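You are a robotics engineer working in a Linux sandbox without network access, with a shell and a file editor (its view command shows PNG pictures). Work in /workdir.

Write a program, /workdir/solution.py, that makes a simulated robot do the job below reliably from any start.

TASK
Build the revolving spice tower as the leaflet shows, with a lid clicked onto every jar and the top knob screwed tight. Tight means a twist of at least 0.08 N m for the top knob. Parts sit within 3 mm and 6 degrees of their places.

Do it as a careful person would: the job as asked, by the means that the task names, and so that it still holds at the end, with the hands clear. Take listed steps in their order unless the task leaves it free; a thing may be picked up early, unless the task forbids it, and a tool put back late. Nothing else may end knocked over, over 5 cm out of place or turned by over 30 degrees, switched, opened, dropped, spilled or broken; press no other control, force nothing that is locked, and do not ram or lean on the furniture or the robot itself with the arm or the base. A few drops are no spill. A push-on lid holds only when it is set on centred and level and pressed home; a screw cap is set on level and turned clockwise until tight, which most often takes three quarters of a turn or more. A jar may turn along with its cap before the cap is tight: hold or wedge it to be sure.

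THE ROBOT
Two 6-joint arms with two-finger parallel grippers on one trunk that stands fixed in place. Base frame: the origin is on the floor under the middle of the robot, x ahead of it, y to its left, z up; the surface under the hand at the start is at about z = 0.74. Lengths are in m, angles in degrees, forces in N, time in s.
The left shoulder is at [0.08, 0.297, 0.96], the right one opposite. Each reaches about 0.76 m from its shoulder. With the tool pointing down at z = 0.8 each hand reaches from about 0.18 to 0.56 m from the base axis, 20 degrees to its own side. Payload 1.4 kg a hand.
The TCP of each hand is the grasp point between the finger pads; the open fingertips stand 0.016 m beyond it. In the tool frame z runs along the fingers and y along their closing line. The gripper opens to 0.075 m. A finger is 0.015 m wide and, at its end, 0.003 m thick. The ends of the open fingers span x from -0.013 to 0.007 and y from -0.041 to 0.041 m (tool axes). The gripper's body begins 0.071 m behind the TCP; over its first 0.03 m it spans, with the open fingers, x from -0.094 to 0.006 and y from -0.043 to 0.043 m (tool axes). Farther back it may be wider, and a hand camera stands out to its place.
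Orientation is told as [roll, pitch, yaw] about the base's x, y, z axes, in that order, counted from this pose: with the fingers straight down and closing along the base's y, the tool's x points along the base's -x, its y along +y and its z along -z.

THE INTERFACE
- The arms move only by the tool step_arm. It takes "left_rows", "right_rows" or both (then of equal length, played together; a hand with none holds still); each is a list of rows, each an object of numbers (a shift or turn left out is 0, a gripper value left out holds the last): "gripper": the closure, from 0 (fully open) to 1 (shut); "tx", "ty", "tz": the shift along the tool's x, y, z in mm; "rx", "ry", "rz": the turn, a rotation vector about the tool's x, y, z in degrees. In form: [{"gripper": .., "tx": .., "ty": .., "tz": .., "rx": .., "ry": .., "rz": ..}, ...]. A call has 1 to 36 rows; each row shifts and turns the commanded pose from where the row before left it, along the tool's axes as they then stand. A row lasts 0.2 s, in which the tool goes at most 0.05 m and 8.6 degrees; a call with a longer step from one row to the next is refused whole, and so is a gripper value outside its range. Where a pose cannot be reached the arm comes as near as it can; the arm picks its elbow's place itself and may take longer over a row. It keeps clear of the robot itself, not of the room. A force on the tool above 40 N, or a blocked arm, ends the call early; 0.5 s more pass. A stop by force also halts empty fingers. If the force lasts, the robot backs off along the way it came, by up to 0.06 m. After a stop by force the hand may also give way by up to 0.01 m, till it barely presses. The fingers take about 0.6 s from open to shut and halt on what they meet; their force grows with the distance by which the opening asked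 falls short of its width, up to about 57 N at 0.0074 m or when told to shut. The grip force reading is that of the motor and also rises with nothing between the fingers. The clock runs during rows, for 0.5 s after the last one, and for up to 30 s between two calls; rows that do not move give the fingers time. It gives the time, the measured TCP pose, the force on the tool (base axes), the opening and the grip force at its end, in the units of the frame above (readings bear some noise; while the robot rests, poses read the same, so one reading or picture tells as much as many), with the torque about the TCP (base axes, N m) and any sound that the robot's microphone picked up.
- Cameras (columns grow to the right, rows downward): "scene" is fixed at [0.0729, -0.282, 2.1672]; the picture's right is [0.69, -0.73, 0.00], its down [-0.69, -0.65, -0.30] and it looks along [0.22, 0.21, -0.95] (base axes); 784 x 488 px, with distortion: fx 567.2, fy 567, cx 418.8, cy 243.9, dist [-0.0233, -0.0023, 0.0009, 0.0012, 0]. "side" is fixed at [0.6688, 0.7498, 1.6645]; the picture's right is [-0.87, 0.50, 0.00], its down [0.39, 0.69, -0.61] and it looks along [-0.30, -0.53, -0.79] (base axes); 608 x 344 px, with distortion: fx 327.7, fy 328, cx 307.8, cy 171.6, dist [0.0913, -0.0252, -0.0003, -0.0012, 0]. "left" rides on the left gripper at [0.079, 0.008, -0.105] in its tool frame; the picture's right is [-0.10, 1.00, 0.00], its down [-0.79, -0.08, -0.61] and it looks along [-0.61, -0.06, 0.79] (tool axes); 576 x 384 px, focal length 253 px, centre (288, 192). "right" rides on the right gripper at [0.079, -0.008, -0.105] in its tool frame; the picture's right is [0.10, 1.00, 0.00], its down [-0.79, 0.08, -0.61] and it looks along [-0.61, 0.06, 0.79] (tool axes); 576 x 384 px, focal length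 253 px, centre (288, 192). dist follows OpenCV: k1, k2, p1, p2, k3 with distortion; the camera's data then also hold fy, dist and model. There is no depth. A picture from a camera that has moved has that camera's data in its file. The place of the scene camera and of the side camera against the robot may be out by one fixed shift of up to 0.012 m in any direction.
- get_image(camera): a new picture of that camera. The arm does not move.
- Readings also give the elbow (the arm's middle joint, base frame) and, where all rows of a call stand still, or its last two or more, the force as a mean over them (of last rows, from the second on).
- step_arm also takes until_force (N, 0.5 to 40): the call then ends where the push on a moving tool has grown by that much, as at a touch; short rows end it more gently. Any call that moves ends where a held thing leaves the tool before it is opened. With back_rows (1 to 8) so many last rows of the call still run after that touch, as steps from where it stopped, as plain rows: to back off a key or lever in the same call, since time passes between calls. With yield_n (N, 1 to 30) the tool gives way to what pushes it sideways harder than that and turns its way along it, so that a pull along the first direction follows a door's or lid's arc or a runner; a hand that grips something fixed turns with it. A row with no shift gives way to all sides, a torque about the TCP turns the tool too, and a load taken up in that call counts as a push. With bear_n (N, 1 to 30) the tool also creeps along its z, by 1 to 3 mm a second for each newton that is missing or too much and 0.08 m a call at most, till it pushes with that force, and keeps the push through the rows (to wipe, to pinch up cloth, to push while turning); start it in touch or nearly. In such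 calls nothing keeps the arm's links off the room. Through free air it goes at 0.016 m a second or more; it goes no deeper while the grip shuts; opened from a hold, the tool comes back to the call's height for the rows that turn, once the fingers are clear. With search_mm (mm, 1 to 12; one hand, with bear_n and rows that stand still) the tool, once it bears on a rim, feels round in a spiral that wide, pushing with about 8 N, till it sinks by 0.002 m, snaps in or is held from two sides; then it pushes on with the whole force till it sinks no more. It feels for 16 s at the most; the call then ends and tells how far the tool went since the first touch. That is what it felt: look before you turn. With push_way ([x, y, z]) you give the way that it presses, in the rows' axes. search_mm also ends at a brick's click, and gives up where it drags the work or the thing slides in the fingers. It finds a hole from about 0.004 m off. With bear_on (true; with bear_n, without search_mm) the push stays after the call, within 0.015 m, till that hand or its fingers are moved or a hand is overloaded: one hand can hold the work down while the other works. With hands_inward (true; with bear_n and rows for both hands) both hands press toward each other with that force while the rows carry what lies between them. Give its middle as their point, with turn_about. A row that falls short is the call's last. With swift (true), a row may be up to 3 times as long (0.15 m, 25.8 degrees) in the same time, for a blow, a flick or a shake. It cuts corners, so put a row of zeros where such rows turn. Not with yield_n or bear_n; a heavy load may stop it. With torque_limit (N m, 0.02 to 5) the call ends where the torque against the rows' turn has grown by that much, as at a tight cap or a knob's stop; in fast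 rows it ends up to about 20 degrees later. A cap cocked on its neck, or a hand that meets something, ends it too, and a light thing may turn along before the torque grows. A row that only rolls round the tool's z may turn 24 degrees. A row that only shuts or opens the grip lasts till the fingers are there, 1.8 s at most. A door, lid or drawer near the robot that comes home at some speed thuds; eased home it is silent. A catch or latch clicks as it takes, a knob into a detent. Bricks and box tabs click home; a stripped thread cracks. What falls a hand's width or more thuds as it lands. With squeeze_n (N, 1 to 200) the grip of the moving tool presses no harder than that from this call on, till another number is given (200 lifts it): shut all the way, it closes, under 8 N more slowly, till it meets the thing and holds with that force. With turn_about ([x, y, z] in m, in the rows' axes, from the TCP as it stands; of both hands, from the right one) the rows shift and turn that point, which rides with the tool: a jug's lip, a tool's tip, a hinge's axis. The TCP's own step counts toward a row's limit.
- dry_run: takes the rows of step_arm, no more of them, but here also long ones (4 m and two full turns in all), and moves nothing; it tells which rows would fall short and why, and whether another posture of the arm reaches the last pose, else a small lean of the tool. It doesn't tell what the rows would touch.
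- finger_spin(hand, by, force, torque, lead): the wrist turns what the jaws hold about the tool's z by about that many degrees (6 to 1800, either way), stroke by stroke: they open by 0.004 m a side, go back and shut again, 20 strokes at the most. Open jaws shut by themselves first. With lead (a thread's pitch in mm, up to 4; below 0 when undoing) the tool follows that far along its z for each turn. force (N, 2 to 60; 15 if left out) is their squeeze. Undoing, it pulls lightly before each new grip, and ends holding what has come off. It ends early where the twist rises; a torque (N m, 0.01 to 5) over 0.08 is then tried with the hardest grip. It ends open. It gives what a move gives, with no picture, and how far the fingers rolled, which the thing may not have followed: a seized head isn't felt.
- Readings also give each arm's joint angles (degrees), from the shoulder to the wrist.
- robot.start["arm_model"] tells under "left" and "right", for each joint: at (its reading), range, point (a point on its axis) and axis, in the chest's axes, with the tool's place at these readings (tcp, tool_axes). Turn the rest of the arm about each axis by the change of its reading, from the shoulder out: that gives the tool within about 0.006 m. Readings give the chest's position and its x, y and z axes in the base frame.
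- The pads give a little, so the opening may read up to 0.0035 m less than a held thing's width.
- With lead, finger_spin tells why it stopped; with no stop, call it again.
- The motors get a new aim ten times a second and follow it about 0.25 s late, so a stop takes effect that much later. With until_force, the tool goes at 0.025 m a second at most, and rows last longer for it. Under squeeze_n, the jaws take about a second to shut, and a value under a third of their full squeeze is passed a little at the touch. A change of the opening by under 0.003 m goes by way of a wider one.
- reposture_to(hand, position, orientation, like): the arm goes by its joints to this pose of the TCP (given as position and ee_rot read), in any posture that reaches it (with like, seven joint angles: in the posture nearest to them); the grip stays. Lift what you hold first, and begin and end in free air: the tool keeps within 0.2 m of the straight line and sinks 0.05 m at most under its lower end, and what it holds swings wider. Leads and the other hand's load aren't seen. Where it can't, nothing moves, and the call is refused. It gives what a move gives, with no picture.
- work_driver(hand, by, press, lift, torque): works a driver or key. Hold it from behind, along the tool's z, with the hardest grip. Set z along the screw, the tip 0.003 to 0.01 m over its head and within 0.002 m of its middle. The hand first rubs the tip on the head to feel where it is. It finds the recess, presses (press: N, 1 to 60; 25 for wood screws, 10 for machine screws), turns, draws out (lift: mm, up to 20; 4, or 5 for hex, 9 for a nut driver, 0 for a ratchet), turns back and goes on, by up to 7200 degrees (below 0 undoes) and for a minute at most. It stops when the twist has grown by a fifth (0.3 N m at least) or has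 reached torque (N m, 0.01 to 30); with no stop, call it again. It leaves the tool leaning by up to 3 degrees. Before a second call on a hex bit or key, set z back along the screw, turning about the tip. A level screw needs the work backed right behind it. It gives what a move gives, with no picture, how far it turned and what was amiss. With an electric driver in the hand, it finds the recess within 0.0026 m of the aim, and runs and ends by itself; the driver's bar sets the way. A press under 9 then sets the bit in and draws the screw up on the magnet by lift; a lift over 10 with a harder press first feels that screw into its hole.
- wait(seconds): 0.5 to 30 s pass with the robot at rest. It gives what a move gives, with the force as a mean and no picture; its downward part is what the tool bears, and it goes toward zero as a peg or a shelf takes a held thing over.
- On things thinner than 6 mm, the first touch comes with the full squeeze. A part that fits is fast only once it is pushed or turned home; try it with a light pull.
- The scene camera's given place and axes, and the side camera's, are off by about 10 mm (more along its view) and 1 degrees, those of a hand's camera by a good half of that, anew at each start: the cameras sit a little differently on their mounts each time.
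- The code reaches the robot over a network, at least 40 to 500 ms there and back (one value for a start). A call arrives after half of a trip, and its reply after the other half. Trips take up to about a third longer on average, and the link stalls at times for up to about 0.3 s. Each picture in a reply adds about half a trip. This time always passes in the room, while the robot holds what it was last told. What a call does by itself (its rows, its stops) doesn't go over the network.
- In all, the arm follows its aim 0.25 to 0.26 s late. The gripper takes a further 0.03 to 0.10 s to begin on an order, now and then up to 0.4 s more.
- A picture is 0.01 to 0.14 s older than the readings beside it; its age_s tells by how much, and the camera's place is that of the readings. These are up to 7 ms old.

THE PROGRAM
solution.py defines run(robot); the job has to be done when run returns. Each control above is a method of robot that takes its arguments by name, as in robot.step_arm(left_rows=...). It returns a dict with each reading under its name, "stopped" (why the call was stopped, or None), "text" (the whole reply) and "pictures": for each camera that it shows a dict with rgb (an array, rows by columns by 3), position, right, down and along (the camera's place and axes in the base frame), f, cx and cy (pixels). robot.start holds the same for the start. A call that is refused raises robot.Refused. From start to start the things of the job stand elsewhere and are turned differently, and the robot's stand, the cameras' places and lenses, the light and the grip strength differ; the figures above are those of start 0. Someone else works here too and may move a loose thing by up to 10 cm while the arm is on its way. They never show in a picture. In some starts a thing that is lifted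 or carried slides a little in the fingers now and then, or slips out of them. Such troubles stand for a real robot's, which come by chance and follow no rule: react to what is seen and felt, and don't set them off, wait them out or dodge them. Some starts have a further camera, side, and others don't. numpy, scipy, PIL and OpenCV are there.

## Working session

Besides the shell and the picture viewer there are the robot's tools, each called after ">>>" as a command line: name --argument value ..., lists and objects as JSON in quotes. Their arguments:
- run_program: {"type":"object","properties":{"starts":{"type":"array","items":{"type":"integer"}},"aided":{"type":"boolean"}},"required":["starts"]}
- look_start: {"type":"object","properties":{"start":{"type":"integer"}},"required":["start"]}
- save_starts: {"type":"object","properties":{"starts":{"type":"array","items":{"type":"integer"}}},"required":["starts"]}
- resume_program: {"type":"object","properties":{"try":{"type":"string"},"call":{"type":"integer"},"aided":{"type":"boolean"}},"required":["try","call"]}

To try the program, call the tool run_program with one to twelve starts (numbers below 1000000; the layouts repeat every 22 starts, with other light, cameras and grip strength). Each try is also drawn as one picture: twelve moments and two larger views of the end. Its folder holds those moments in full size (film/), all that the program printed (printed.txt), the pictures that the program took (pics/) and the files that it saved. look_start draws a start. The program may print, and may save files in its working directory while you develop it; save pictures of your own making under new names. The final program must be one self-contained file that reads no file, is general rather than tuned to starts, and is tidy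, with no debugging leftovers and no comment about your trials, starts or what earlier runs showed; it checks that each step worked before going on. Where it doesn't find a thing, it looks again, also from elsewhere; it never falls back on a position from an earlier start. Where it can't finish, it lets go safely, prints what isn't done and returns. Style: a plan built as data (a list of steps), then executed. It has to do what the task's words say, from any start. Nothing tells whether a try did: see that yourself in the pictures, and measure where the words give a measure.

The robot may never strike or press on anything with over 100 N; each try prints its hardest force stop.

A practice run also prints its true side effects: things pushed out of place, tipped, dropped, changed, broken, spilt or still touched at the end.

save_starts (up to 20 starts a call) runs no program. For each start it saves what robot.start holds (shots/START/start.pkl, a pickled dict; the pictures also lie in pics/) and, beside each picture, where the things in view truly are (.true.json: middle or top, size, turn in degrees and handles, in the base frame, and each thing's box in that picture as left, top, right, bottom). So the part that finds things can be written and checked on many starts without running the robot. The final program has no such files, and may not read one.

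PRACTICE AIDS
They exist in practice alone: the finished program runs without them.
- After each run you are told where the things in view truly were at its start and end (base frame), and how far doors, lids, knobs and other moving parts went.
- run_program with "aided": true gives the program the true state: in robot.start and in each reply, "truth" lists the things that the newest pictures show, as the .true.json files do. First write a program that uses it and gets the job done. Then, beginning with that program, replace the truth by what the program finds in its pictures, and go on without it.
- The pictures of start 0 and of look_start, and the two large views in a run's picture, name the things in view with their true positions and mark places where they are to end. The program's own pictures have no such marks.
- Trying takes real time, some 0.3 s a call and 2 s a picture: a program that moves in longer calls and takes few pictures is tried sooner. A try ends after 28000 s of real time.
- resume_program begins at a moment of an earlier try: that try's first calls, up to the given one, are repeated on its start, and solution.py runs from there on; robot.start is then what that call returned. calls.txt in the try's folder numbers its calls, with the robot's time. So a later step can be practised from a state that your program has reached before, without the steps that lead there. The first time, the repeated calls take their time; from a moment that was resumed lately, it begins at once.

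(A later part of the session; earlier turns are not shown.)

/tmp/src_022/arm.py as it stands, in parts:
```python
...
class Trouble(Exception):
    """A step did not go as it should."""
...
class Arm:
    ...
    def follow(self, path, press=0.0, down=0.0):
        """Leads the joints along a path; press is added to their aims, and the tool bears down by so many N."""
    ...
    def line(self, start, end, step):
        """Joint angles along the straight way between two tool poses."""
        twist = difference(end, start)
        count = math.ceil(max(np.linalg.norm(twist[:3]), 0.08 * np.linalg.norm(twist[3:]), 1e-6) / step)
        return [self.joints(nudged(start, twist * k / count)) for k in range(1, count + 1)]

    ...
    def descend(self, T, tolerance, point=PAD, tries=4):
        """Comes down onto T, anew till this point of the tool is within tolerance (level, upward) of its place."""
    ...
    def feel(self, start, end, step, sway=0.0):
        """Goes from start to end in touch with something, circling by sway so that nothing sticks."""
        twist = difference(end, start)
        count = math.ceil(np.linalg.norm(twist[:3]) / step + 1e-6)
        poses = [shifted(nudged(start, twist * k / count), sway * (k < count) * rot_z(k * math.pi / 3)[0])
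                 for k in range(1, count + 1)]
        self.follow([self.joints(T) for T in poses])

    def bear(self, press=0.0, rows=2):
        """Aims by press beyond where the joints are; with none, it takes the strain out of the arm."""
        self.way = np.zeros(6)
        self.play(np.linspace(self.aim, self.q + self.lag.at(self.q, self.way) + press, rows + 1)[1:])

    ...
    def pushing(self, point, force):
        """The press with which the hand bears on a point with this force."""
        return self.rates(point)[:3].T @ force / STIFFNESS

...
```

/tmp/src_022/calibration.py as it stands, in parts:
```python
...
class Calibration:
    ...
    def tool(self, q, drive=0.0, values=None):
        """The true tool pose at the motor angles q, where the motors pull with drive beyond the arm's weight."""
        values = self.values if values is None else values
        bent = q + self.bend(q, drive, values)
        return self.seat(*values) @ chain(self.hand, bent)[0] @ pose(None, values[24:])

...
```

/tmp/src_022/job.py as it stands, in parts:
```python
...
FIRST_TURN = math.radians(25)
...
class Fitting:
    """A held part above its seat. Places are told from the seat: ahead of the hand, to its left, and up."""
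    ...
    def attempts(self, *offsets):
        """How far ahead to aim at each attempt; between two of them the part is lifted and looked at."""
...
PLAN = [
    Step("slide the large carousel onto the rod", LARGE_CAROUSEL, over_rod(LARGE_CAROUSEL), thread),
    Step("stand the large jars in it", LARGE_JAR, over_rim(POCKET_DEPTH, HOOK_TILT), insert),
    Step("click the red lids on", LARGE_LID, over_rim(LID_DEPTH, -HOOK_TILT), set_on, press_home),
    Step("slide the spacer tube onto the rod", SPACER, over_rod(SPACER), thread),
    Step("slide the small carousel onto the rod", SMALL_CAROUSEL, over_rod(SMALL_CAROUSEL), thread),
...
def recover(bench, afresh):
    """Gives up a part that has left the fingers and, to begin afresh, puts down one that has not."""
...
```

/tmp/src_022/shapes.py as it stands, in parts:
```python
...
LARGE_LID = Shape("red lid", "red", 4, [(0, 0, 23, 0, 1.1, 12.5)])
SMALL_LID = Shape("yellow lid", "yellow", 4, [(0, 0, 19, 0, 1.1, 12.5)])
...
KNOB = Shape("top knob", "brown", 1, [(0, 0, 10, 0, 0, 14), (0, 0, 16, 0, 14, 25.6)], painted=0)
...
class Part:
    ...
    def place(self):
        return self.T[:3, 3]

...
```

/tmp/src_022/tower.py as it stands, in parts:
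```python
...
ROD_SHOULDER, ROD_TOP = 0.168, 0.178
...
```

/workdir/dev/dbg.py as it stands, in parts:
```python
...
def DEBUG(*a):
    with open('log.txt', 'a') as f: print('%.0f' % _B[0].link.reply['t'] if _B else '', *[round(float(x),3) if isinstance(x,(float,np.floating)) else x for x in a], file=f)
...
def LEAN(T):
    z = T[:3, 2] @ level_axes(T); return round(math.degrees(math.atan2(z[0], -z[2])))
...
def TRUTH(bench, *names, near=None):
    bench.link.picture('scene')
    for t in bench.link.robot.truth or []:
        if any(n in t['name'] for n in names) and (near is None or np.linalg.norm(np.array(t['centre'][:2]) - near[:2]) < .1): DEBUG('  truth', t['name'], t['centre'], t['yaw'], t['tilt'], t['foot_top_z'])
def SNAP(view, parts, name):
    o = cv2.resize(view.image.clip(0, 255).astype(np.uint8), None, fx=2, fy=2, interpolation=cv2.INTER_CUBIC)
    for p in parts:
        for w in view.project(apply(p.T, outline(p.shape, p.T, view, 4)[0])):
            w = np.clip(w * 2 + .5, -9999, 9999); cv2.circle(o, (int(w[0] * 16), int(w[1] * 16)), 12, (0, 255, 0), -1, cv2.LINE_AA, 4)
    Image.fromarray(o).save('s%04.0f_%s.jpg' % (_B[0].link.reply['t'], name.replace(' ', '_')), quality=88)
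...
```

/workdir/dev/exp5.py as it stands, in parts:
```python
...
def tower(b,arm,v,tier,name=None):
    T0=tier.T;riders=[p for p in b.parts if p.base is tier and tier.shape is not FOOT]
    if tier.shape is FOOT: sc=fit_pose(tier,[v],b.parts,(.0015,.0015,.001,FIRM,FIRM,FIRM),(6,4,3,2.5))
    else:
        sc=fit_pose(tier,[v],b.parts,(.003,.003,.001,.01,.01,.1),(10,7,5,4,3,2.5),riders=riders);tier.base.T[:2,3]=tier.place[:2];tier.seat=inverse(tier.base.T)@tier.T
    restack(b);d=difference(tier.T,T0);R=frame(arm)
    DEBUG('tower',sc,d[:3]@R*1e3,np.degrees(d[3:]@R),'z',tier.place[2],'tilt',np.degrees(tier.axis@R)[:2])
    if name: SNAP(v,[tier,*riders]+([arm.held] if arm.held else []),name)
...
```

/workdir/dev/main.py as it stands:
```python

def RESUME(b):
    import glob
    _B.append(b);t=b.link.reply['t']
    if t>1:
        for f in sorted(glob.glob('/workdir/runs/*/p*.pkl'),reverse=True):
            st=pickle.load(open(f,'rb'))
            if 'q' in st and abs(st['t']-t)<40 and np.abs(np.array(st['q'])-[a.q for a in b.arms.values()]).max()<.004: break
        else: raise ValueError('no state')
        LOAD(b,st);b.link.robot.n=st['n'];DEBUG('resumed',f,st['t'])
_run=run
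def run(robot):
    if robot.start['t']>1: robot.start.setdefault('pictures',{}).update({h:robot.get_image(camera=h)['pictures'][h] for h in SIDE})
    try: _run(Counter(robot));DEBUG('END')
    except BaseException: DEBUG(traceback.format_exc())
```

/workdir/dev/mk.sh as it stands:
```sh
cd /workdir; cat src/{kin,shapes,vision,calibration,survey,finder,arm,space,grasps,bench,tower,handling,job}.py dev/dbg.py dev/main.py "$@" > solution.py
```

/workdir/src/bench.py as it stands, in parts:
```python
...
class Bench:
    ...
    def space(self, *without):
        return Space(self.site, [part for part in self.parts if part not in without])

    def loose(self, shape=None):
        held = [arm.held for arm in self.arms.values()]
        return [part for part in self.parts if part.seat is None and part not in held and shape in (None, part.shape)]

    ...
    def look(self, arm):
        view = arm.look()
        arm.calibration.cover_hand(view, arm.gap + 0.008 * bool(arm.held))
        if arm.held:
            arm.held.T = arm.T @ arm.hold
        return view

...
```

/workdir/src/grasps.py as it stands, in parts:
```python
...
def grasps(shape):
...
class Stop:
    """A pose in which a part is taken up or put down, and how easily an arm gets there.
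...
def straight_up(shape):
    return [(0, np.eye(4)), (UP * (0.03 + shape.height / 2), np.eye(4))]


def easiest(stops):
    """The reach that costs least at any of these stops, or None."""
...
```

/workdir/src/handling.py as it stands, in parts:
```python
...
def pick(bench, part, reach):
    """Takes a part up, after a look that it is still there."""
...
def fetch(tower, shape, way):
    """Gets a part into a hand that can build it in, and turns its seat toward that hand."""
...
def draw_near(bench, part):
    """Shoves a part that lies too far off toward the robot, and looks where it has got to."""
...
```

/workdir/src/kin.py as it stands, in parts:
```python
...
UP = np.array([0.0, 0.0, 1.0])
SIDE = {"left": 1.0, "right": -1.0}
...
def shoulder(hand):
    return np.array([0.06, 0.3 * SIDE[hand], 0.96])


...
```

```bash
cd /workdir; cat > dev/exp9.py <<'EOF'

def knob_trials(fitting):
    arm, top = fitting.arm, ROD_TOP - ROD_SHOULDER
    P = lambda: (fitting.place * 1e3).round(1).tolist()
    for offset in fitting.attempts(1.5, -3, 3.5, 0, 6, 1.5):
        arm.descend(fitting.tool(offset, top + 0.003), (0.0015, 0.003), arm.hold[:3, 3])
        log = [P()]
        for sink, sway in ((0.005, 0.001), (0.004, 0.0015), (0.004, 0.002)):
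            up = fitting.place[2]
            arm.feel(fitting.tool(offset, up), fitting.tool(offset, up - sink), 0.0004, sway)
            log.append(P())
        DEBUG("KN offset", offset * 1e3, log)
        arm.bear(); log = [P()]
        SNAP(fitting.bench.look(arm), [fitting.part], 'set')
        ahead, _, up = fitting.place
        turn = arm.line(fitting.tool(ahead, up), fitting.tool(ahead, up, spin=-FIRST_TURN), 0.005)
        arm.follow(turn, down=2); log.append(P())
        arm.bear(); log.append(P())
        arm.bear(arm.pushing(fitting.point, UP * 2), 3); log.append(P())
        arm.bear(arm.pushing(fitting.point, UP * 3), 3); log.append(P())
        DEBUG("KN  relaxed, turned, relaxed, pull2, pull3", log, fitting.bench.link.sounds)
        SNAP(fitting.bench.look(arm), [fitting.part], 'pulled')
        if fitting.place[2] < 0.012:
            arm.follow(arm.line(fitting.tool(ahead, up, spin=-FIRST_TURN), fitting.tool(ahead, up, spin=0.3), 0.005), down=-1)
            arm.bear(arm.pushing(fitting.point, UP * 3), 3)
            DEBUG("KN  undone", P())
        TRUTH(fitting.bench, 'foot', 'knob')
_execute = execute
def execute(tower, step):
    if step is not PLAN[0]: return
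    bench=tower.bench; CAP[0]=700
    _execute(tower, PLAN[0])
    far=lambda p:min(np.linalg.norm((p.place-shoulder(h))[:2]) for h in SIDE)
    farthest=lambda:max(bench.loose(LARGE_LID)+bench.loose(SMALL_LID),key=far)
    if far(farthest()) < 0.705:
        _execute(tower, PLAN[3]); _execute(tower, PLAN[4])
        try: knob_trials(Fitting(tower, fetch(tower, KNOB, PLAN[-1].way), PLAN[-1].way))
        finally: raise KeyError
    for k in range(5):
      try:
        lid=farthest(); DEBUG('far',far(lid),lid.place)
        reach=easiest([Stop(arm,bench.space(lid),lid.T,grasps(lid.shape),straight_up(lid.shape),np.array([[g.cost] for g in grasps(lid.shape)])) for arm in bench.arms.values()])
        if reach and k:
            DEBUG('pick',LEAN(reach.T),reach.grasp.cost); pick(bench,lid,reach); raise KeyError
        draw_near(bench,lid)
      except Trouble as t: DEBUG('TROUBLE',t); recover(bench, True)
    raise Trouble('done')
stand_down = lambda bench: None
EOF
bash dev/mk.sh dev/exp9.py; cd dev; timeout 500 python3 fake.py 022_start102 p01 | grep -vE "descend|hover|held" | cut -c1-200 | tail -30;  timeout 500 python3 fake.py 022_start93 p01 | grep -vE "descend|hover|held" | cut -c1-200 | tail -22
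```

```text
0 plan large carousel [0.63 0.07 0.75] [-0. -0.  1.] 2.871 [('right', 48, 48, 48)]
15 grip 51.4 51.4
32 stud [-1.5 -0.   2. ] [-1.5  0.  -8. ] [ -1.5  -0.1 -17.9]
45 slid 3 [-0.8 -0.  -2.1]
52 placed large carousel 0.8 True
52 far 0.728 [0.77 0.14 0.74]
52 plan spacer tube [ 0.53 -0.29  0.75] [-0. -0.  1.] 7.897 [('right', 64, 64, 64), ('left', 12, 12, 12)]
61 grip 22.0 22.0
79 plan spacer tube [0.43 0.33 0.74] [0. 0. 1.] 4.466 [('left', 12, 12, 12)]
102 grip 22.0 22.0
105 touch red lid left [ 14.  87.  28.   4.  83. -31.] [ -0.54 -14.14  30.68] 66.0 [-24.87  60.05   0.  ]
113 FORGET red lid [0.77 0.14 0.74]
151 === saved search0151 call 79
151 search 4 [('red lid', [0.549, -0.473, 0.749], [0.0, 0.0, 1.0])] []
151 far 0.531 [ 0.57 -0.44  0.75]
151 pick 20 0.175
161 grip 38.0 38.0
163 Traceback (most recent call last):
  File "/workdir/solution.py", line 2621, in run
    try: _run(Counter(robot));DEBUG('END')
         ~~~~^^^^^^^^^^^^^^^^
  File "/workdir/solution.py", line 2540, in run
    execute(tower, step)
    ~~~~~~~^^^^^^^^^^^^^
  File "/workdir/solution.py", line 2666, in execute
    DEBUG('pick',LEAN(reach.T),reach.grasp.cost); pick(bench,lid,reach); raise KeyError
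                                                                         ^^^^^^^^^^^^^^
KeyError

 real 2.8020896911621094
  File "/workdir/solution.py", line 2627, in knob_trials
    for offset in fitting.attempts(1.5, -3, 3.5, 0, 6, 1.5):
                  ~~~~~~~~~~~~~~~~^^^^^^^^^^^^^^^^^^^^^^^^^
  File "/workdir/solution.py", line 2277, in attempts
    raise Trouble(f"the {self.part.shape.name} does not go into its place")
Trouble: the top knob does not go into its place

During handling of the above exception, another exception occurred:

Traceback (most recent call last):
  File "/workdir/solution.py", line 2621, in run
    try: _run(Counter(robot));DEBUG('END')
         ~~~~^^^^^^^^^^^^^^^^
  File "/workdir/solution.py", line 2540, in run
    execute(tower, step)
    ~~~~~~~^^^^^^^^^^^^^
  File "/workdir/solution.py", line 2660, in execute
    finally: raise KeyError
             ^^^^^^^^^^^^^^
KeyError

 real 2.6413187980651855
```

```bash
cd /workdir; ls runs | tail -8; tail -5 solution.py; wc -l solution.py
```

```text
021_start70
021_start80
022_start101
022_start102
022_start90
022_start93
022_start94
022_start95
            DEBUG('pick',LEAN(reach.T),reach.grasp.cost); pick(bench,lid,reach); raise KeyError
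        draw_near(bench,lid)
      except Trouble as t: DEBUG('TROUBLE',t); recover(bench, True)
    raise Trouble('done')
stand_down = lambda bench: None
2670 solution.py
```

>>> run_program --starts '[118,121,122,125,123,124]' --aided true

```text
start 118: the program ran to its end; ended at 405 s after 233 calls; force stops 0; side effects: sp knob is still touched; picture: runs/023_start118/film.png
truly, at the start (base frame, m): spice tower foot middle [0.54, -0.06, 0.838], turned -90.0 degrees; large carousel middle [0.556, 0.117, 0.764], turned -7.0 degrees; large spice jar middle [0.323, 0.027, 0.767], turned 1.0 degrees; large spice jar middle [0.401, 0.159, 0.776], turned 39.0 degrees; large spice jar middle [0.525, 0.28, 0.776], turned 177.0 degrees; large spice jar middle [0.45, 0.318, 0.776], turned -29.0 degrees; small carousel middle [0.577, -0.278, 0.78], turned -22.0 degrees; small spice jar middle [0.412, -0.369, 0.772], turned 89.0 degrees; small spice jar middle [0.396, -0.013, 0.772], turned 57.0 degrees; small spice jar middle [0.328, -0.07, 0.763], turned -1.0 degrees; small spice jar middle [0.335, -0.498, 0.758], turned -174.0 degrees; spacer tube middle [0.328, 0.096, 0.767], turned -164.0 degrees; large spice jar lid middle [0.571, 0.413, 0.746], turned -53.0 degrees; large spice jar lid middle [0.741, 0.315, 0.746], turned 41.0 degrees; large spice jar lid middle [0.358, 0.393, 0.746], turned 84.0 degrees; large spice jar lid middle [0.379, 0.237, 0.755], turned 97.0 degrees
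truly, at the end (base frame, m): spice tower foot middle [0.539, -0.06, 0.838], turned -90.0 degrees; large carousel middle [0.539, -0.06, 0.782], turned -22.0 degrees; large spice jar middle [0.323, 0.027, 0.767], turned 1.0 degrees; large spice jar middle [0.401, 0.159, 0.776], turned 39.0 degrees; large spice jar middle [0.525, 0.28, 0.776], turned 177.0 degrees; large spice jar middle [0.45, 0.318, 0.776], turned -29.0 degrees; small carousel middle [0.539, -0.06, 0.883], turned 0.0 degrees; small spice jar middle [0.412, -0.369, 0.772], turned 89.0 degrees; small spice jar middle [0.396, -0.013, 0.772], turned 57.0 degrees; small spice jar middle [0.328, -0.07, 0.763], turned -1.0 degrees; small spice jar middle [0.335, -0.498, 0.758], turned -174.0 degrees; spacer tube middle [0.539, -0.06, 0.824], turned 157.0 degrees; large spice jar lid middle [0.571, 0.413, 0.746], turned -53.0 degrees; large spice jar lid middle [0.741, 0.315, 0.746], turned 41.0 degrees; large spice jar lid middle [0.358, 0.393, 0.746], turned 84.0 degrees; large spice jar lid middle [0.379, 0.237, 0.755], turned 97.0 degrees

start 121: the program ran to its end; ended at 481 s after 248 calls; force stops 0; side effects: sp knob is still touched; picture: runs/023_start121/film.png
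truly, at the start (base frame, m): spice tower foot middle [0.54, 0.04, 0.838], turned -90.0 degrees; large carousel middle [0.578, 0.225, 0.764], turned -90.0 degrees; large spice jar middle [0.422, 0.295, 0.776], turned -172.0 degrees; large spice jar middle [0.363, 0.493, 0.767], turned -143.0 degrees; large spice jar middle [0.336, 0.397, 0.771], turned -109.0 degrees; large spice jar middle [0.443, 0.393, 0.776], turned -90.0 degrees; small carousel middle [0.578, -0.145, 0.78], turned -90.0 degrees; small spice jar middle [0.335, 0.15, 0.763], turned -65.0 degrees; small spice jar middle [0.681, -0.408, 0.763], turned 55.0 degrees; small spice jar middle [0.446, -0.408, 0.763], turned -100.0 degrees; small spice jar middle [0.721, -0.246, 0.763], turned 36.0 degrees; spacer tube middle [0.324, 0.004, 0.75], turned -95.0 degrees; large spice jar lid middle [0.551, 0.516, 0.746], turned 6.0 degrees; large spice jar lid middle [0.334, 0.273, 0.746], turned 14.0 degrees; large spice jar lid middle [0.676, 0.351, 0.752], turned 142.0 degrees; large spice jar lid middle [0.457, 0.226, 0.755], turned -89.0 degrees
truly, at the end (base frame, m): spice tower foot middle [0.54, 0.039, 0.838], turned -90.0 degrees; large carousel middle [0.54, 0.039, 0.782], turned -96.0 degrees; large spice jar middle [0.422, 0.295, 0.776], turned -172.0 degrees; large spice jar middle [0.363, 0.493, 0.767], turned -143.0 degrees; large spice jar middle [0.336, 0.397, 0.771], turned -109.0 degrees; large spice jar middle [0.443, 0.393, 0.776], turned -90.0 degrees; small carousel middle [0.54, 0.039, 0.883], turned -78.0 degrees; small spice jar middle [0.335, 0.15, 0.763], turned -65.0 degrees; small spice jar middle [0.681, -0.408, 0.763], turned 55.0 degrees; small spice jar middle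 [0.446, -0.408, 0.763], turned -100.0 degrees; small spice jar middle [0.721, -0.246, 0.763], turned 36.0 degrees; spacer tube middle [0.54, 0.039, 0.824], turned 179.0 degrees; large spice jar lid middle [0.551, 0.516, 0.746], turned 6.0 degrees; large spice jar lid middle [0.334, 0.273, 0.746], turned 14.0 degrees; large spice jar lid middle [0.677, 0.351, 0.752], turned 142.0 degrees; large spice jar lid middle [0.457, 0.226, 0.755], turned -89.0 degrees

start 122: the program ran to its end; ended at 402 s after 221 calls; force stops 0; side effects: sp knob is still touched; picture: runs/023_start122/film.png
truly, at the start (base frame, m): spice tower foot middle [0.526, -0.107, 0.838], turned 90.0 degrees; large carousel middle [0.528, 0.075, 0.764], turned -90.0 degrees; large spice jar middle [0.693, 0.136, 0.767], turned -117.0 degrees; large spice jar middle [0.262, 0.098, 0.762], turned -92.0 degrees; large spice jar middle [0.35, 0.21, 0.776], turned 2.0 degrees; large spice jar middle [0.617, 0.358, 0.767], turned -91.0 degrees; small carousel middle [0.528, -0.295, 0.78], turned -90.0 degrees; small spice jar middle [0.273, -0.109, 0.763], turned -74.0 degrees; small spice jar middle [0.414, -0.397, 0.772], turned 44.0 degrees; small spice jar middle [0.273, -0.281, 0.763], turned -121.0 degrees; small spice jar middle [0.523, -0.458, 0.772], turned -66.0 degrees; spacer tube middle [0.34, 0.015, 0.776], turned -96.0 degrees; large spice jar lid middle [0.427, 0.158, 0.755], turned -90.0 degrees; large spice jar lid middle [0.532, 0.202, 0.755], turned 82.0 degrees; large spice jar lid middle [0.494, 0.278, 0.753], turned 173.0 degrees; large spice jar lid middle [0.379, 0.347, 0.746], turned 160.0 degrees
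truly, at the end (base frame, m): spice tower foot middle [0.525, -0.107, 0.838], turned 89.0 degrees; large carousel middle [0.525, -0.107, 0.782], turned -112.0 degrees; large spice jar middle [0.693, 0.136, 0.767], turned -117.0 degrees; large spice jar middle [0.262, 0.098, 0.762], turned -92.0 degrees; large spice jar middle [0.35, 0.21, 0.776], turned 2.0 degrees; large spice jar middle [0.617, 0.358, 0.767], turned -91.0 degrees; small carousel middle [0.526, -0.107, 0.883], turned -68.0 degrees; small spice jar middle [0.273, -0.109, 0.763], turned -74.0 degrees; small spice jar middle [0.414, -0.397, 0.772], turned 44.0 degrees; small spice jar middle [0.273, -0.281, 0.763], turned -121.0 degrees; small spice jar middle [0.523, -0.458, 0.772], turned -66.0 degrees; spacer tube middle [0.526, -0.107, 0.824], turned -120.0 degrees; large spice jar lid middle [0.427, 0.158, 0.755], turned -90.0 degrees; large spice jar lid middle [0.532, 0.202, 0.755], turned 82.0 degrees; large spice jar lid middle [0.494, 0.279, 0.753], turned 173.0 degrees; large spice jar lid middle [0.379, 0.347, 0.746], turned 160.0 degrees

start 125: the program ran to its end; ended at 565 s after 267 calls; force stops 0; side effects: sp knob is still touched; picture: runs/023_start125/film.png
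truly, at the start (base frame, m): spice tower foot middle [0.608, -0.124, 0.838], turned 165.0 degrees; large carousel middle [0.628, 0.075, 0.764], turned -90.0 degrees; large spice jar middle [0.393, 0.0, 0.772], turned -161.0 degrees; large spice jar middle [0.449, -0.1, 0.776], turned -58.0 degrees; large spice jar middle [0.417, 0.154, 0.776], turned -164.0 degrees; large spice jar middle [0.704, 0.235, 0.776], turned -152.0 degrees; small carousel middle [0.628, -0.295, 0.78], turned -90.0 degrees; small spice jar middle [0.671, -0.41, 0.772], turned -80.0 degrees; small spice jar middle [0.463, -0.24, 0.772], turned 45.0 degrees; small spice jar middle [0.467, -0.466, 0.772], turned -70.0 degrees; small spice jar middle [0.524, -0.373, 0.772], turned 41.0 degrees; spacer tube middle [0.384, -0.309, 0.767], turned -87.0 degrees; large spice jar lid middle [0.527, 0.158, 0.755], turned -90.0 degrees; large spice jar lid middle [0.434, 0.328, 0.746], turned 14.0 degrees; large spice jar lid middle [0.628, 0.268, 0.755], turned 39.0 degrees; large spice jar lid middle [0.53, 0.332, 0.746], turned -119.0 degrees
truly, at the end (base frame, m): spice tower foot middle [0.611, -0.127, 0.838], turned -165.0 degrees; large carousel middle [0.61, -0.127, 0.782], turned -91.0 degrees; large spice jar middle [0.392, 0.0, 0.772], turned -161.0 degrees; large spice jar middle [0.449, -0.1, 0.776], turned -58.0 degrees; large spice jar middle [0.417, 0.154, 0.776], turned -163.0 degrees; large spice jar middle [0.704, 0.235, 0.776], turned -152.0 degrees; small carousel middle [0.611, -0.127, 0.883], turned -48.0 degrees; small spice jar middle [0.671, -0.41, 0.772], turned -80.0 degrees; small spice jar middle [0.463, -0.24, 0.772], turned 45.0 degrees; small spice jar middle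 [0.467, -0.466, 0.772], turned -70.0 degrees; small spice jar middle [0.524, -0.373, 0.772], turned 41.0 degrees; spacer tube middle [0.61, -0.127, 0.824], turned -53.0 degrees; large spice jar lid middle [0.527, 0.158, 0.755], turned -90.0 degrees; large spice jar lid middle [0.434, 0.328, 0.746], turned 14.0 degrees; large spice jar lid middle [0.628, 0.268, 0.755], turned 39.0 degrees; large spice jar lid middle [0.53, 0.332, 0.746], turned -119.0 degrees

start 123: the program ran to its end; ended at 213 s after 104 calls; force stops 0; side effects: sp small lid0 is still touched; picture: runs/023_start123/film.png
truly, at the start (base frame, m): spice tower foot middle [0.428, 0.229, 0.838], turned -111.0 degrees; large carousel middle [0.478, 0.425, 0.764], turned -90.0 degrees; large spice jar middle [0.231, 0.341, 0.767], turned 161.0 degrees; large spice jar middle [0.351, 0.431, 0.776], turned 3.0 degrees; large spice jar middle [0.286, 0.671, 0.767], turned -110.0 degrees; large spice jar middle [0.234, 0.543, 0.767], turned -75.0 degrees; small carousel middle [0.48, 0.005, 0.78], turned -88.0 degrees; small spice jar middle [0.24, 0.193, 0.763], turned 13.0 degrees; small spice jar middle [0.577, -0.178, 0.763], turned 57.0 degrees; small spice jar middle [0.241, -0.083, 0.767], turned 32.0 degrees; small spice jar middle [0.362, -0.235, 0.763], turned 137.0 degrees; spacer tube middle [0.427, 0.11, 0.776], turned -48.0 degrees; large spice jar lid middle [0.353, 0.546, 0.755], turned -135.0 degrees; large spice jar lid middle [0.221, 0.459, 0.746], turned -123.0 degrees; large spice jar lid middle [0.451, 0.7, 0.746], turned 40.0 degrees; large spice jar lid middle [0.648, 0.618, 0.746], turned -4.0 degrees
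truly, at the end (base frame, m): spice tower foot middle [0.428, 0.229, 0.838], turned -111.0 degrees; large carousel middle [0.428, 0.229, 0.782], turned -144.0 degrees; large spice jar middle [0.231, 0.341, 0.767], turned 161.0 degrees; large spice jar middle [0.351, 0.431, 0.776], turned 3.0 degrees; large spice jar middle [0.286, 0.671, 0.767], turned -110.0 degrees; large spice jar middle [0.234, 0.543, 0.767], turned -75.0 degrees; small carousel middle [0.48, 0.005, 0.78], turned -88.0 degrees; small spice jar middle [0.24, 0.193, 0.763], turned 13.0 degrees; small spice jar middle [0.577, -0.178, 0.763], turned 57.0 degrees; small spice jar middle [0.241, -0.083, 0.767], turned 32.0 degrees; small spice jar middle [0.362, -0.235, 0.763], turned 137.0 degrees; spacer tube middle [0.427, 0.11, 0.776], turned -48.0 degrees; large spice jar lid middle [0.353, 0.546, 0.755], turned -135.0 degrees; large spice jar lid middle [0.221, 0.459, 0.746], turned -123.0 degrees; large spice jar lid middle [0.451, 0.7, 0.746], turned 40.0 degrees; large spice jar lid middle [0.648, 0.618, 0.746], turned -4.0 degrees

start 124: the program ran to its end; ended at 373 s after 204 calls; force stops 0; side effects: none; picture: runs/023_start124/film.png
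truly, at the start (base frame, m): spice tower foot middle [0.59, -0.11, 0.838], turned -90.0 degrees; large carousel middle [0.628, 0.075, 0.764], turned -90.0 degrees; large spice jar middle [0.444, 0.175, 0.776], turned 70.0 degrees; large spice jar middle [0.385, 0.063, 0.771], turned 45.0 degrees; large spice jar middle [0.368, -0.13, 0.767], turned 109.0 degrees; large spice jar middle [0.758, 0.335, 0.767], turned -82.0 degrees; small carousel middle [0.641, -0.283, 0.78], turned -99.0 degrees; small spice jar middle [0.452, -0.3, 0.772], turned 46.0 degrees; small spice jar middle [0.375, -0.466, 0.763], turned 63.0 degrees; small spice jar middle [0.66, -0.559, 0.763], turned -90.0 degrees; small spice jar middle [0.729, -0.395, 0.767], turned 39.0 degrees; spacer tube middle [0.534, -0.293, 0.776], turned 105.0 degrees; large spice jar lid middle [0.485, 0.095, 0.755], turned 16.0 degrees; large spice jar lid middle [0.52, 0.365, 0.746], turned 43.0 degrees; large spice jar lid middle [0.769, 0.138, 0.746], turned 64.0 degrees; large spice jar lid middle [0.543, 0.21, 0.755], turned -105.0 degrees
truly, at the end (base frame, m): spice tower foot middle [0.59, -0.11, 0.838], turned -90.0 degrees; large carousel middle [0.59, -0.11, 0.782], turned -112.0 degrees; large spice jar middle [0.444, 0.175, 0.776], turned 70.0 degrees; large spice jar middle [0.385, 0.063, 0.771], turned 45.0 degrees; large spice jar middle [0.368, -0.13, 0.767], turned 109.0 degrees; large spice jar middle [0.758, 0.335, 0.767], turned -82.0 degrees; small carousel middle [0.641, -0.283, 0.78], turned -99.0 degrees; small spice jar middle [0.452, -0.3, 0.772], turned 46.0 degrees; small spice jar middle [0.375, -0.466, 0.763], turned 63.0 degrees; small spice jar middle [0.66, -0.559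, 0.763], turned -90.0 degrees; small spice jar middle [0.729, -0.395, 0.767], turned 39.0 degrees; spacer tube middle [0.429, 0.329, 0.767], turned 159.0 degrees; large spice jar lid middle [0.485, 0.095, 0.755], turned 16.0 degrees; large spice jar lid middle [0.52, 0.365, 0.746], turned 43.0 degrees; large spice jar lid middle [0.733, 0.241, 0.746], turned 81.0 degrees; large spice jar lid middle [0.543, 0.21, 0.755], turned -105.0 degrees
Stopped, since done.
Not done: stand the large jars in it; click the red lids on; slide the spacer tube onto the rod; slide the small carousel onto the rod; stand the small jars in it; click the yellow lids on; screw the top knob tight.
```

```bash
cd /workdir; for s in 118 121 122 125; do echo == $s; grep -E "KN|TROUBLE|plan top|stud|slid " runs/023_start$s/log.txt | cut -c1-220; done; for s in 123 124; do echo == $s; grep -vE "descend|EXTRA|saved" runs/023_start$s/log.txt | sed -n '/far/,$p' | cut -c1-180 | head -60; done
```

```text
== 118
115 stud [-1.5  0.3  1.4] [ 1.1 -0.2 -6.5] [  1.    0.6 -16.2]
127 slid 3 [1.6 0.2 0.9]
166 stud [-2.6  1.4  1.1] [-0.5  0.4 -3. ] [-0.4  0.  -3. ] [-0.5  1.8 -2.9] [-0.2  0.3 -3.1]
180 stud [-4.4  1.   0.9] [-2.6  1.3 -6.5] [ -2.7   0.6 -15.3]
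189 slid 2 [-1.5  0.8  1.9]
222 stud [-2.7 -0.4 -1.4] [-1.2  0.2 -8. ] [ -0.9   1.7 -19.4]
227 slid 1 [-0.7  1.2  1.5]
233 plan top knob [ 0.45 -0.18  0.75] [ 0. -0.  1.] 2.792 [('right', 40, 40, 40)]
259 KN offset 1.5 [[1.6, -0.8, 12.8], [1.3, -1.6, 9.7], [1.1, -1.5, 9.8], [1.1, -1.7, 6.6]]
265 KN  relaxed, turned, relaxed, pull2, pull3 [[1.1, -2.8, 6.2], [0.6, -2.8, 6.7], [0.5, -2.4, 6.4], [0.6, -1.6, 6.3], [0.4, -3.2, 5.9]] []
270 KN  undone [8.7, -1.0, 16.1]
284 KN offset -3.0 [[-3.5, -1.3, 11.4], [-1.3, -2.6, 11.3], [-0.7, -0.6, 11.2], [-0.9, -0.5, 11.0]]
291 KN  relaxed, turned, relaxed, pull2, pull3 [[-1.2, -0.3, 11.1], [-0.3, 0.3, 10.7], [-0.4, 0.1, 9.9], [2.7, -1.2, 11.9], [10.4, -1.8, 19.8]] []
309 KN offset 3.5 [[3.6, -0.0, 12.8], [2.4, -1.4, 9.0], [1.8, 0.0, 7.0], [2.0, -0.0, 6.7]]
316 KN  relaxed, turned, relaxed, pull2, pull3 [[1.6, -0.7, 6.7], [1.7, -0.3, 6.8], [1.5, -0.1, 6.6], [1.3, -0.4, 6.7], [0.8, -2.4, 6.6]] []
320 KN  undone [11.8, -0.6, 16.7]
335 KN offset 0.0 [[-0.5, -1.3, 12.7], [0.1, -2.3, 10.8], [1.0, -1.0, 6.9], [1.2, -1.0, 6.9]]
341 KN  relaxed, turned, relaxed, pull2, pull3 [[1.3, -0.7, 6.8], [1.0, -1.4, 7.1], [0.8, -1.6, 6.5], [0.5, -1.7, 6.3], [0.3, -3.7, 6.1]] []
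346 KN  undone [13.8, -1.7, 20.2]
363 KN offset 6.0 [[5.3, -0.1, 12.5], [7.8, -1.3, 11.4], [7.1, 0.1, 11.5], [6.5, 0.4, 11.8]]
370 KN  relaxed, turned, relaxed, pull2, pull3 [[6.0, 2.7, 11.5], [4.8, -2.1, 12.0], [4.3, -3.0, 11.3], [9.1, -4.2, 17.0], [16.5, -5.0, 25.7]] []
394 KN offset 1.5 [[1.1, 0.9, 13.4], [2.6, -1.0, 10.8], [2.2, 0.5, 10.3], [2.8, 0.3, 10.8]]
400 KN  relaxed, turned, relaxed, pull2, pull3 [[3.7, -1.3, 13.2], [0.8, 1.1, 6.9], [1.1, 1.7, 6.8], [0.3, -0.3, 6.4], [1.1, -1.2, 8.8]] []
405 KN  undone [13.5, -1.5, 29.7]
    try: knob_trials(Fitting(tower, fetch(tower, KNOB, PLAN[-1].way), PLAN[-1].way))
== 121
123 stud [-2.1  0.6  3.7] [-0.7  2.  -3.7] [  0.6   1.5 -13.2]
135 slid 3 [1.  1.7 0.7]
180 TROUBLE the tower did not show where it was ['__init__', 'look', 'confirm']
196 stud [-2.2  0.5 -0.1] [-2.7 -0.6 -9.4]
210 slid 4 [ 1.6 -1.6  4.1]
253 TROUBLE the tower did not show where it was ['__init__', 'look', 'confirm']
277 stud [-1.8  0.4  1.8] [-0.2  0.1 -4.3] [  0.2   0.6 -13.9]
283 slid 1 [1.1 0.5 1.4]
289 plan top knob [0.43 0.03 0.75] [0. 0. 1.] 2.841 [('left', 40, 40, 40)]
329 KN offset 1.5 [[1.2, -1.1, 14.4], [1.5, -0.6, 8.6], [2.5, -0.4, 3.9], [2.6, -0.8, 4.0]]
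336 KN  relaxed, turned, relaxed, pull2, pull3 [[2.4, -0.5, 4.0], [2.7, -1.1, 4.4], [2.2, -2.8, 3.9], [2.8, 0.7, 4.3], [2.2, -2.4, 3.8]] []
340 KN  undone [6.5, 0.6, 10.0]
355 KN offset -3.0 [[-3.8, -1.2, 11.2], [-2.3, -2.1, 9.7], [-2.5, -1.1, 9.8], [-1.2, -0.0, 10.0]]
362 KN  relaxed, turned, relaxed, pull2, pull3 [[-1.4, -1.1, 9.7], [-1.2, -0.2, 9.7], [-0.9, 0.3, 9.6], [3.4, -0.3, 12.3], [11.5, -4.7, 21.4]] []
381 KN offset 3.5 [[2.6, 0.9, 12.1], [3.7, 0.5, 8.6], [3.5, 0.2, 8.3], [2.2, 0.3, 7.4]]
388 KN  relaxed, turned, relaxed, pull2, pull3 [[1.9, 0.7, 7.7], [2.2, -1.4, 4.8], [2.4, -0.4, 4.5], [2.0, -1.0, 4.1], [2.0, -1.0, 4.2]] []
392 KN  undone [13.3, -0.2, 19.8]
410 KN offset 0.0 [[-1.1, -0.9, 11.8], [1.5, 0.2, 10.2], [1.1, -1.0, 9.9], [2.1, -0.3, 8.7]]
416 KN  relaxed, turned, relaxed, pull2, pull3 [[2.3, 0.2, 8.1], [2.3, -0.7, 7.0], [2.3, -0.9, 6.8], [2.2, -1.3, 6.5], [2.3, -0.8, 7.0]] []
421 KN  undone [13.4, 1.9, 19.1]
439 KN offset 6.0 [[4.8, -0.5, 12.8], [6.9, -1.3, 12.1], [6.8, -1.4, 12.2], [7.2, -0.3, 12.0]]
445 KN  relaxed, turned, relaxed, pull2, pull3 [[7.5, 1.0, 11.9], [6.2, -3.6, 12.3], [6.4, -3.0, 12.0], [10.2, -3.9, 13.8], [19.9, -4.2, 23.0]] []
470 KN offset 1.5 [[0.2, 0.6, 15.5], [2.6, 1.2, 12.3], [2.6, 0.4, 10.2], [3.4, -0.1, 6.6]]
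476 KN  relaxed, turned, relaxed, pull2, pull3 [[3.4, -0.1, 6.9], [3.1, -2.0, 6.5], [3.0, -1.8, 6.3], [3.2, -1.2, 6.0], [3.1, -2.3, 6.3]] []
481 KN  undone [15.7, -1.7, 23.0]
    try: knob_trials(Fitting(tower, fetch(tower, KNOB, PLAN[-1].way), PLAN[-1].way))
== 122
123 stud [-1.5  0.   3.5] [-0.4 -0.6 -3.6] [  0.7   0.1 -12.1]
136 slid 3 [ 1.7 -0.3 -0.1]
175 stud [-2.   0.6  2.4] [-1.5  0.  -4.1] [-1.3  0.9 -4.2] [ -2.8   0.2 -12.8]
185 slid 2 [-1.3  0.5  0.2]
218 stud [-2.6 -1.2  1.3] [-0.4 -0.4 -3.9] [ -1.3  -0.1 -13.2]
224 slid 1 [-0.2 -0.6  1.1]
230 plan top knob [0.28 0.03 0.74] [-0.  0.  1.] 2.771 [('right', 32, 32, 32)]
261 KN offset 1.5 [[2.0, 1.0, 13.1], [2.1, 0.5, 9.7], [2.3, 0.5, 10.0], [2.1, -0.5, 9.3]]
268 KN  relaxed, turned, relaxed, pull2, pull3 [[2.0, 0.2, 9.1], [0.2, -0.8, 6.3], [-0.1, -1.9, 5.8], [0.1, -1.0, 5.6], [0.2, -1.5, 5.6]] []
273 KN  undone [13.2, 1.2, 18.8]
287 KN offset -3.0 [[-3.3, -0.4, 11.2], [-1.6, -0.1, 10.7], [-1.1, -0.7, 10.9], [-1.1, -0.1, 10.6]]
294 KN  relaxed, turned, relaxed, pull2, pull3 [[-1.3, 0.1, 10.5], [0.5, -1.0, 9.7], [1.0, -0.5, 9.6], [2.8, -1.5, 11.1], [9.5, -1.9, 17.5]] []
317 KN offset 3.5 [[3.6, 1.1, 12.8], [4.9, 0.1, 11.1], [5.8, 0.5, 11.5], [5.8, 1.3, 11.2]]
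324 KN  relaxed, turned, relaxed, pull2, pull3 [[5.4, 1.0, 11.8], [4.4, -1.0, 11.6], [4.0, -0.5, 11.2], [6.4, -0.5, 12.8], [13.7, -1.8, 20.7]] []
340 KN offset 0.0 [[0.2, 0.8, 13.1], [0.7, -0.9, 9.6], [0.6, -0.6, 6.3], [0.6, -0.8, 6.0]]
347 KN  relaxed, turned, relaxed, pull2, pull3 [[0.5, 0.4, 6.2], [0.6, 0.2, 6.4], [0.4, 0.3, 6.0], [0.3, 0.1, 5.7], [0.2, -1.5, 5.9]] []
352 KN  undone [10.3, -0.2, 16.5]
367 KN offset 6.0 [[5.6, -1.0, 13.6], [7.0, -1.6, 10.4], [7.3, -0.7, 10.4], [8.1, -0.5, 10.6]]
374 KN  relaxed, turned, relaxed, pull2, pull3 [[7.9, -0.1, 10.4], [6.8, -3.2, 10.7], [6.4, -2.5, 10.6], [9.0, -2.4, 11.9], [17.4, -3.7, 20.1]] []
390 KN offset 1.5 [[2.3, 1.2, 12.3], [2.0, -0.3, 10.0], [1.9, -0.2, 10.2], [1.6, 0.1, 9.4]]
397 KN  relaxed, turned, relaxed, pull2, pull3 [[1.1, 0.6, 9.9], [0.4, 0.2, 6.5], [0.1, -0.1, 6.1], [0.1, 0.3, 6.2], [0.2, -0.4, 6.1]] []
402 KN  undone [9.7, -0.1, 19.7]
    try: knob_trials(Fitting(tower, fetch(tower, KNOB, PLAN[-1].way), PLAN[-1].way))
== 125
132 stud [-0.9  0.1  3.8] [ 0.4  1.  -2.9] [ -0.5   0.2 -11.5]
146 slid 3 [0.3 0.1 0.5]
182 TROUBLE the tower did not show where it was ['__init__', 'look', 'confirm']
206 stud [-0.6 -0.9  4.2] [-0.9 -0.9 -5.1] [ -1.1  -1.4 -12.6]
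217 slid 2 [-0.7 -0.4  0.2]
265 stud [-0.8 -1.4  2.6] [ 1.  -1.3 -2.3] [ 0.2 -0.4 -4.7] [ 0.7  0.2 -4. ] [ 0.6  0.  -4.4]
281 stud [-3.2  1.5  4.1] [-1.4  0.4 -2.6] [ 0.9 -1.1 -3.3]
305 stud [2.6 0.1 7.7] [2.4 0.  7.7] [ 1.5  1.2 -3.2] [ 1.8  0.4 -3.4] [ 2.1  1.1 -3.3]
322 stud [-3.5  0.   7.1] [-2.8 -1.4 -0.7] [-1.2 -0.6 -5.4]
331 stud [ 8.6  1.  10. ]
334 TROUBLE the small carousel does not go into its place ['thread', 'attempts']
348 stud [-1.1  1.4  3.1] [ 0.4  0.1 -4.9] [ -0.3   0.2 -12. ]
355 slid 1 [ 0.8  0.3 -0. ]
362 plan top knob [ 0.38 -0.16  0.74] [ 0. -0.  1.] 2.856 [('right', 44, 44, 44)]
400 KN offset 1.5 [[1.4, -1.4, 11.7], [0.8, -1.8, 10.1], [1.2, -1.3, 10.1], [2.7, -0.8, 11.6]]
409 KN  relaxed, turned, relaxed, pull2, pull3 [[2.1, -2.1, 11.7], [0.0, 0.1, 6.7], [-0.1, 0.3, 6.9], [-0.4, -0.6, 7.0], [-0.8, -2.5, 6.9]] []
414 KN  undone [15.6, -3.7, 28.2]
434 KN offset -3.0 [[-3.2, -1.0, 11.2], [-1.1, -1.0, 11.2], [-1.9, -0.9, 11.0], [-0.0, -0.6, 10.3]]
442 KN  relaxed, turned, relaxed, pull2, pull3 [[-0.5, -1.2, 11.6], [-2.3, -0.4, 10.7], [-2.4, 0.0, 11.1], [1.1, -4.1, 15.6], [10.7, -4.2, 26.8]] []
460 KN offset 3.5 [[4.3, 1.2, 14.0], [5.2, -0.7, 12.2], [4.8, -0.5, 12.5], [5.9, 0.4, 12.3]]
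468 KN  relaxed, turned, relaxed, pull2, pull3 [[4.8, -1.0, 12.6], [2.3, -4.0, 12.0], [2.1, -4.1, 12.5], [7.7, -6.8, 18.7], [16.2, -7.9, 29.3]] []
486 KN offset 0.0 [[-0.0, 0.7, 12.3], [0.5, 0.3, 9.3], [-0.1, 0.5, 6.2], [0.2, 1.0, 6.1]]
494 KN  relaxed, turned, relaxed, pull2, pull3 [[-0.0, 0.1, 6.3], [0.2, 1.5, 6.0], [-0.2, 0.1, 5.6], [0.2, 2.2, 6.0], [-0.2, 1.3, 5.6]] []
500 KN  undone [13.5, -1.7, 21.7]
524 KN offset 6.0 [[5.5, -1.4, 12.4], [8.6, -2.8, 11.5], [6.7, -1.9, 11.2], [7.0, -2.6, 11.4]]
532 KN  relaxed, turned, relaxed, pull2, pull3 [[7.2, -2.1, 11.7], [5.1, -4.1, 11.5], [4.8, -4.2, 10.8], [10.6, -4.3, 15.5], [17.9, -6.9, 23.2]] []
550 KN offset 1.5 [[1.8, 0.2, 11.9], [2.5, -0.6, 11.5], [3.5, -0.3, 12.3], [2.7, -1.0, 12.1]]
558 KN  relaxed, turned, relaxed, pull2, pull3 [[2.7, -0.2, 12.3], [-0.0, 0.1, 7.5], [-0.0, 0.2, 7.3], [0.0, 0.6, 7.5], [-0.1, 1.1, 7.2]] []
564 KN  undone [4.4, -5.1, 13.9]
    try: knob_trials(Fitting(tower, fetch(tower, KNOB, PLAN[-1].way), PLAN[-1].way))
== 123
136 far 0.709 [ 0.7  -0.    0.74]
136 touch yellow lid right [ 23.  92.  32.  -7.  69. -64.] [24.83 15.75  2.26] 70.0 [-32.5  -56.29   0.  ]
162 FORGET yellow lid [ 0.7  -0.    0.74]
191 search 4 [('yellow lid', [0.68, -0.044, 0.74], [-0.0, 0.0, 1.0])] []
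191 far 0.67 [ 0.68 -0.04  0.74]
191 pick 52 0.454
202 hover yellow lid 0.739 [1.8 0.3 0.9]
211 grip 36.7 38.0
213 held 0.771 [-0.1 -1.3 -0.1] 
213 Traceback (most recent call last):
  File "solution.py", line 2621, in run
    try: _run(Counter(robot));DEBUG('END')
         ~~~~^^^^^^^^^^^^^^^^
  File "solution.py", line 2540, in run
    execute(tower, step)
    ~~~~~~~^^^^^^^^^^^^^
  File "solution.py", line 2666, in execute
    DEBUG('pick',LEAN(reach.T),reach.grasp.cost); pick(bench,lid,reach); raise KeyError
                                                                         ^^^^^^^^^^^^^^
KeyError

== 124
143 far 0.728 [0.77 0.14 0.74]
143 plan spacer tube [ 0.53 -0.29  0.75] [-0. -0.  1.] 7.916 [('right', 64, 64, 64), ('left', 12, 12, 12)]
148 hover spacer tube 0.465 [-0.8 -1.4 -0.4]
152 grip 20.8 22.0
154 held 0.623 [ 1.8 -2.  -0. ] err [-0.  2.  2.] 1/1
162 held 0.777 [ 1.2  0.1 -0. ] err [-1. -0. -1.] 1/1
170 hover spacer tube 0.721 [ 1.7 -2.2  0.7]
170 plan spacer tube [0.43 0.33 0.74] [-0. -0.  1.] 4.477 [('left', 12, 12, 12)]
189 hover spacer tube 0.883 [-3.7 -1.  -0.3]
193 grip 20.1 22.0
195 held 0.578 [ 1.2  0.2 -0. ] err [-1. -0.  1.] 0/0
195 touch red lid left [ 12.  88.  27.   5.  74. -35.] [ -1.84 -11.38  31.09] 66.0 [-32.5   56.29   0.  ]
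212 FORGET red lid [0.77 0.14 0.74]
212   truth large spice jar lid [0.768, 0.138, 0.746] 64.0 0 [0.74, 0.753]
221   truth large spice jar lid [0.751, 0.182, 0.746] 66.0 0 [0.74, 0.753]
226 held 0.567 [ 0.4 -0.5 -0.1] err [-0. -0.  2.] 1/1
234 hover spacer tube 0.882 [-0.6 -0.2 -0.1]
248 search 4 [('red lid', [0.752, 0.182, 0.74], [-0.0, 0.0, 1.0])] []
248 far 0.702 [0.75 0.18 0.74]
248 touch red lid left [ 10.  88.  38.  -8.  73. -65.] [ 25.07 -22.59   2.19] 68.0 [-16.82  62.79   0.  ]
266 FORGET red lid [0.75 0.18 0.74]
266   truth large spice jar lid [0.751, 0.182, 0.746] 66.0 0 [0.74, 0.753]
276   truth large spice jar lid [0.738, 0.234, 0.746] 70.0 0 [0.74, 0.753]
292 search 4 [('red lid', [0.739, 0.232, 0.74], [0.03, 0.01, 1.0])] []
292 far 0.683 [0.74 0.23 0.74]
292 pick 55 3.489
302 hover red lid 0.553 [1.4 4.2 0.8]
302 TROUBLE a pose is out of reach
302 far 0.685 [0.74 0.24 0.74]
302 touch red lid left [  8.  85.  39.  -3.  85. -46.] [ 29.77 -16.11   2.72] 64.0 [-32.5   56.29   0.  ]
310 FORGET red lid [0.74 0.24 0.74]
310   truth large spice jar lid [0.738, 0.233, 0.746] 70.0 0 [0.74, 0.753]
319   truth large spice jar lid [0.733, 0.239, 0.746] 78.0 0 [0.74, 0.753]
334 search 4 [('red lid', [0.734, 0.239, 0.743], [0.25, 0.07, 0.97])] []
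334 far 0.677 [0.73 0.24 0.74]
334 touch red lid left [  5.  85.  35.   4.  75. -36.] [ 29.95 -16.     2.91] 62.0 [-39.57  51.57   0.  ]
348 FORGET red lid [0.73 0.24 0.74]
348   truth large spice jar lid [0.733, 0.239, 0.746] 78.0 0 [0.74, 0.753]
358   truth large spice jar lid [0.733, 0.241, 0.746] 81.0 0 [0.74, 0.753]
373 search 4 [('red lid', [0.734, 0.241, 0.743], [0.27, -0.02, 0.96])] []
373 END
```

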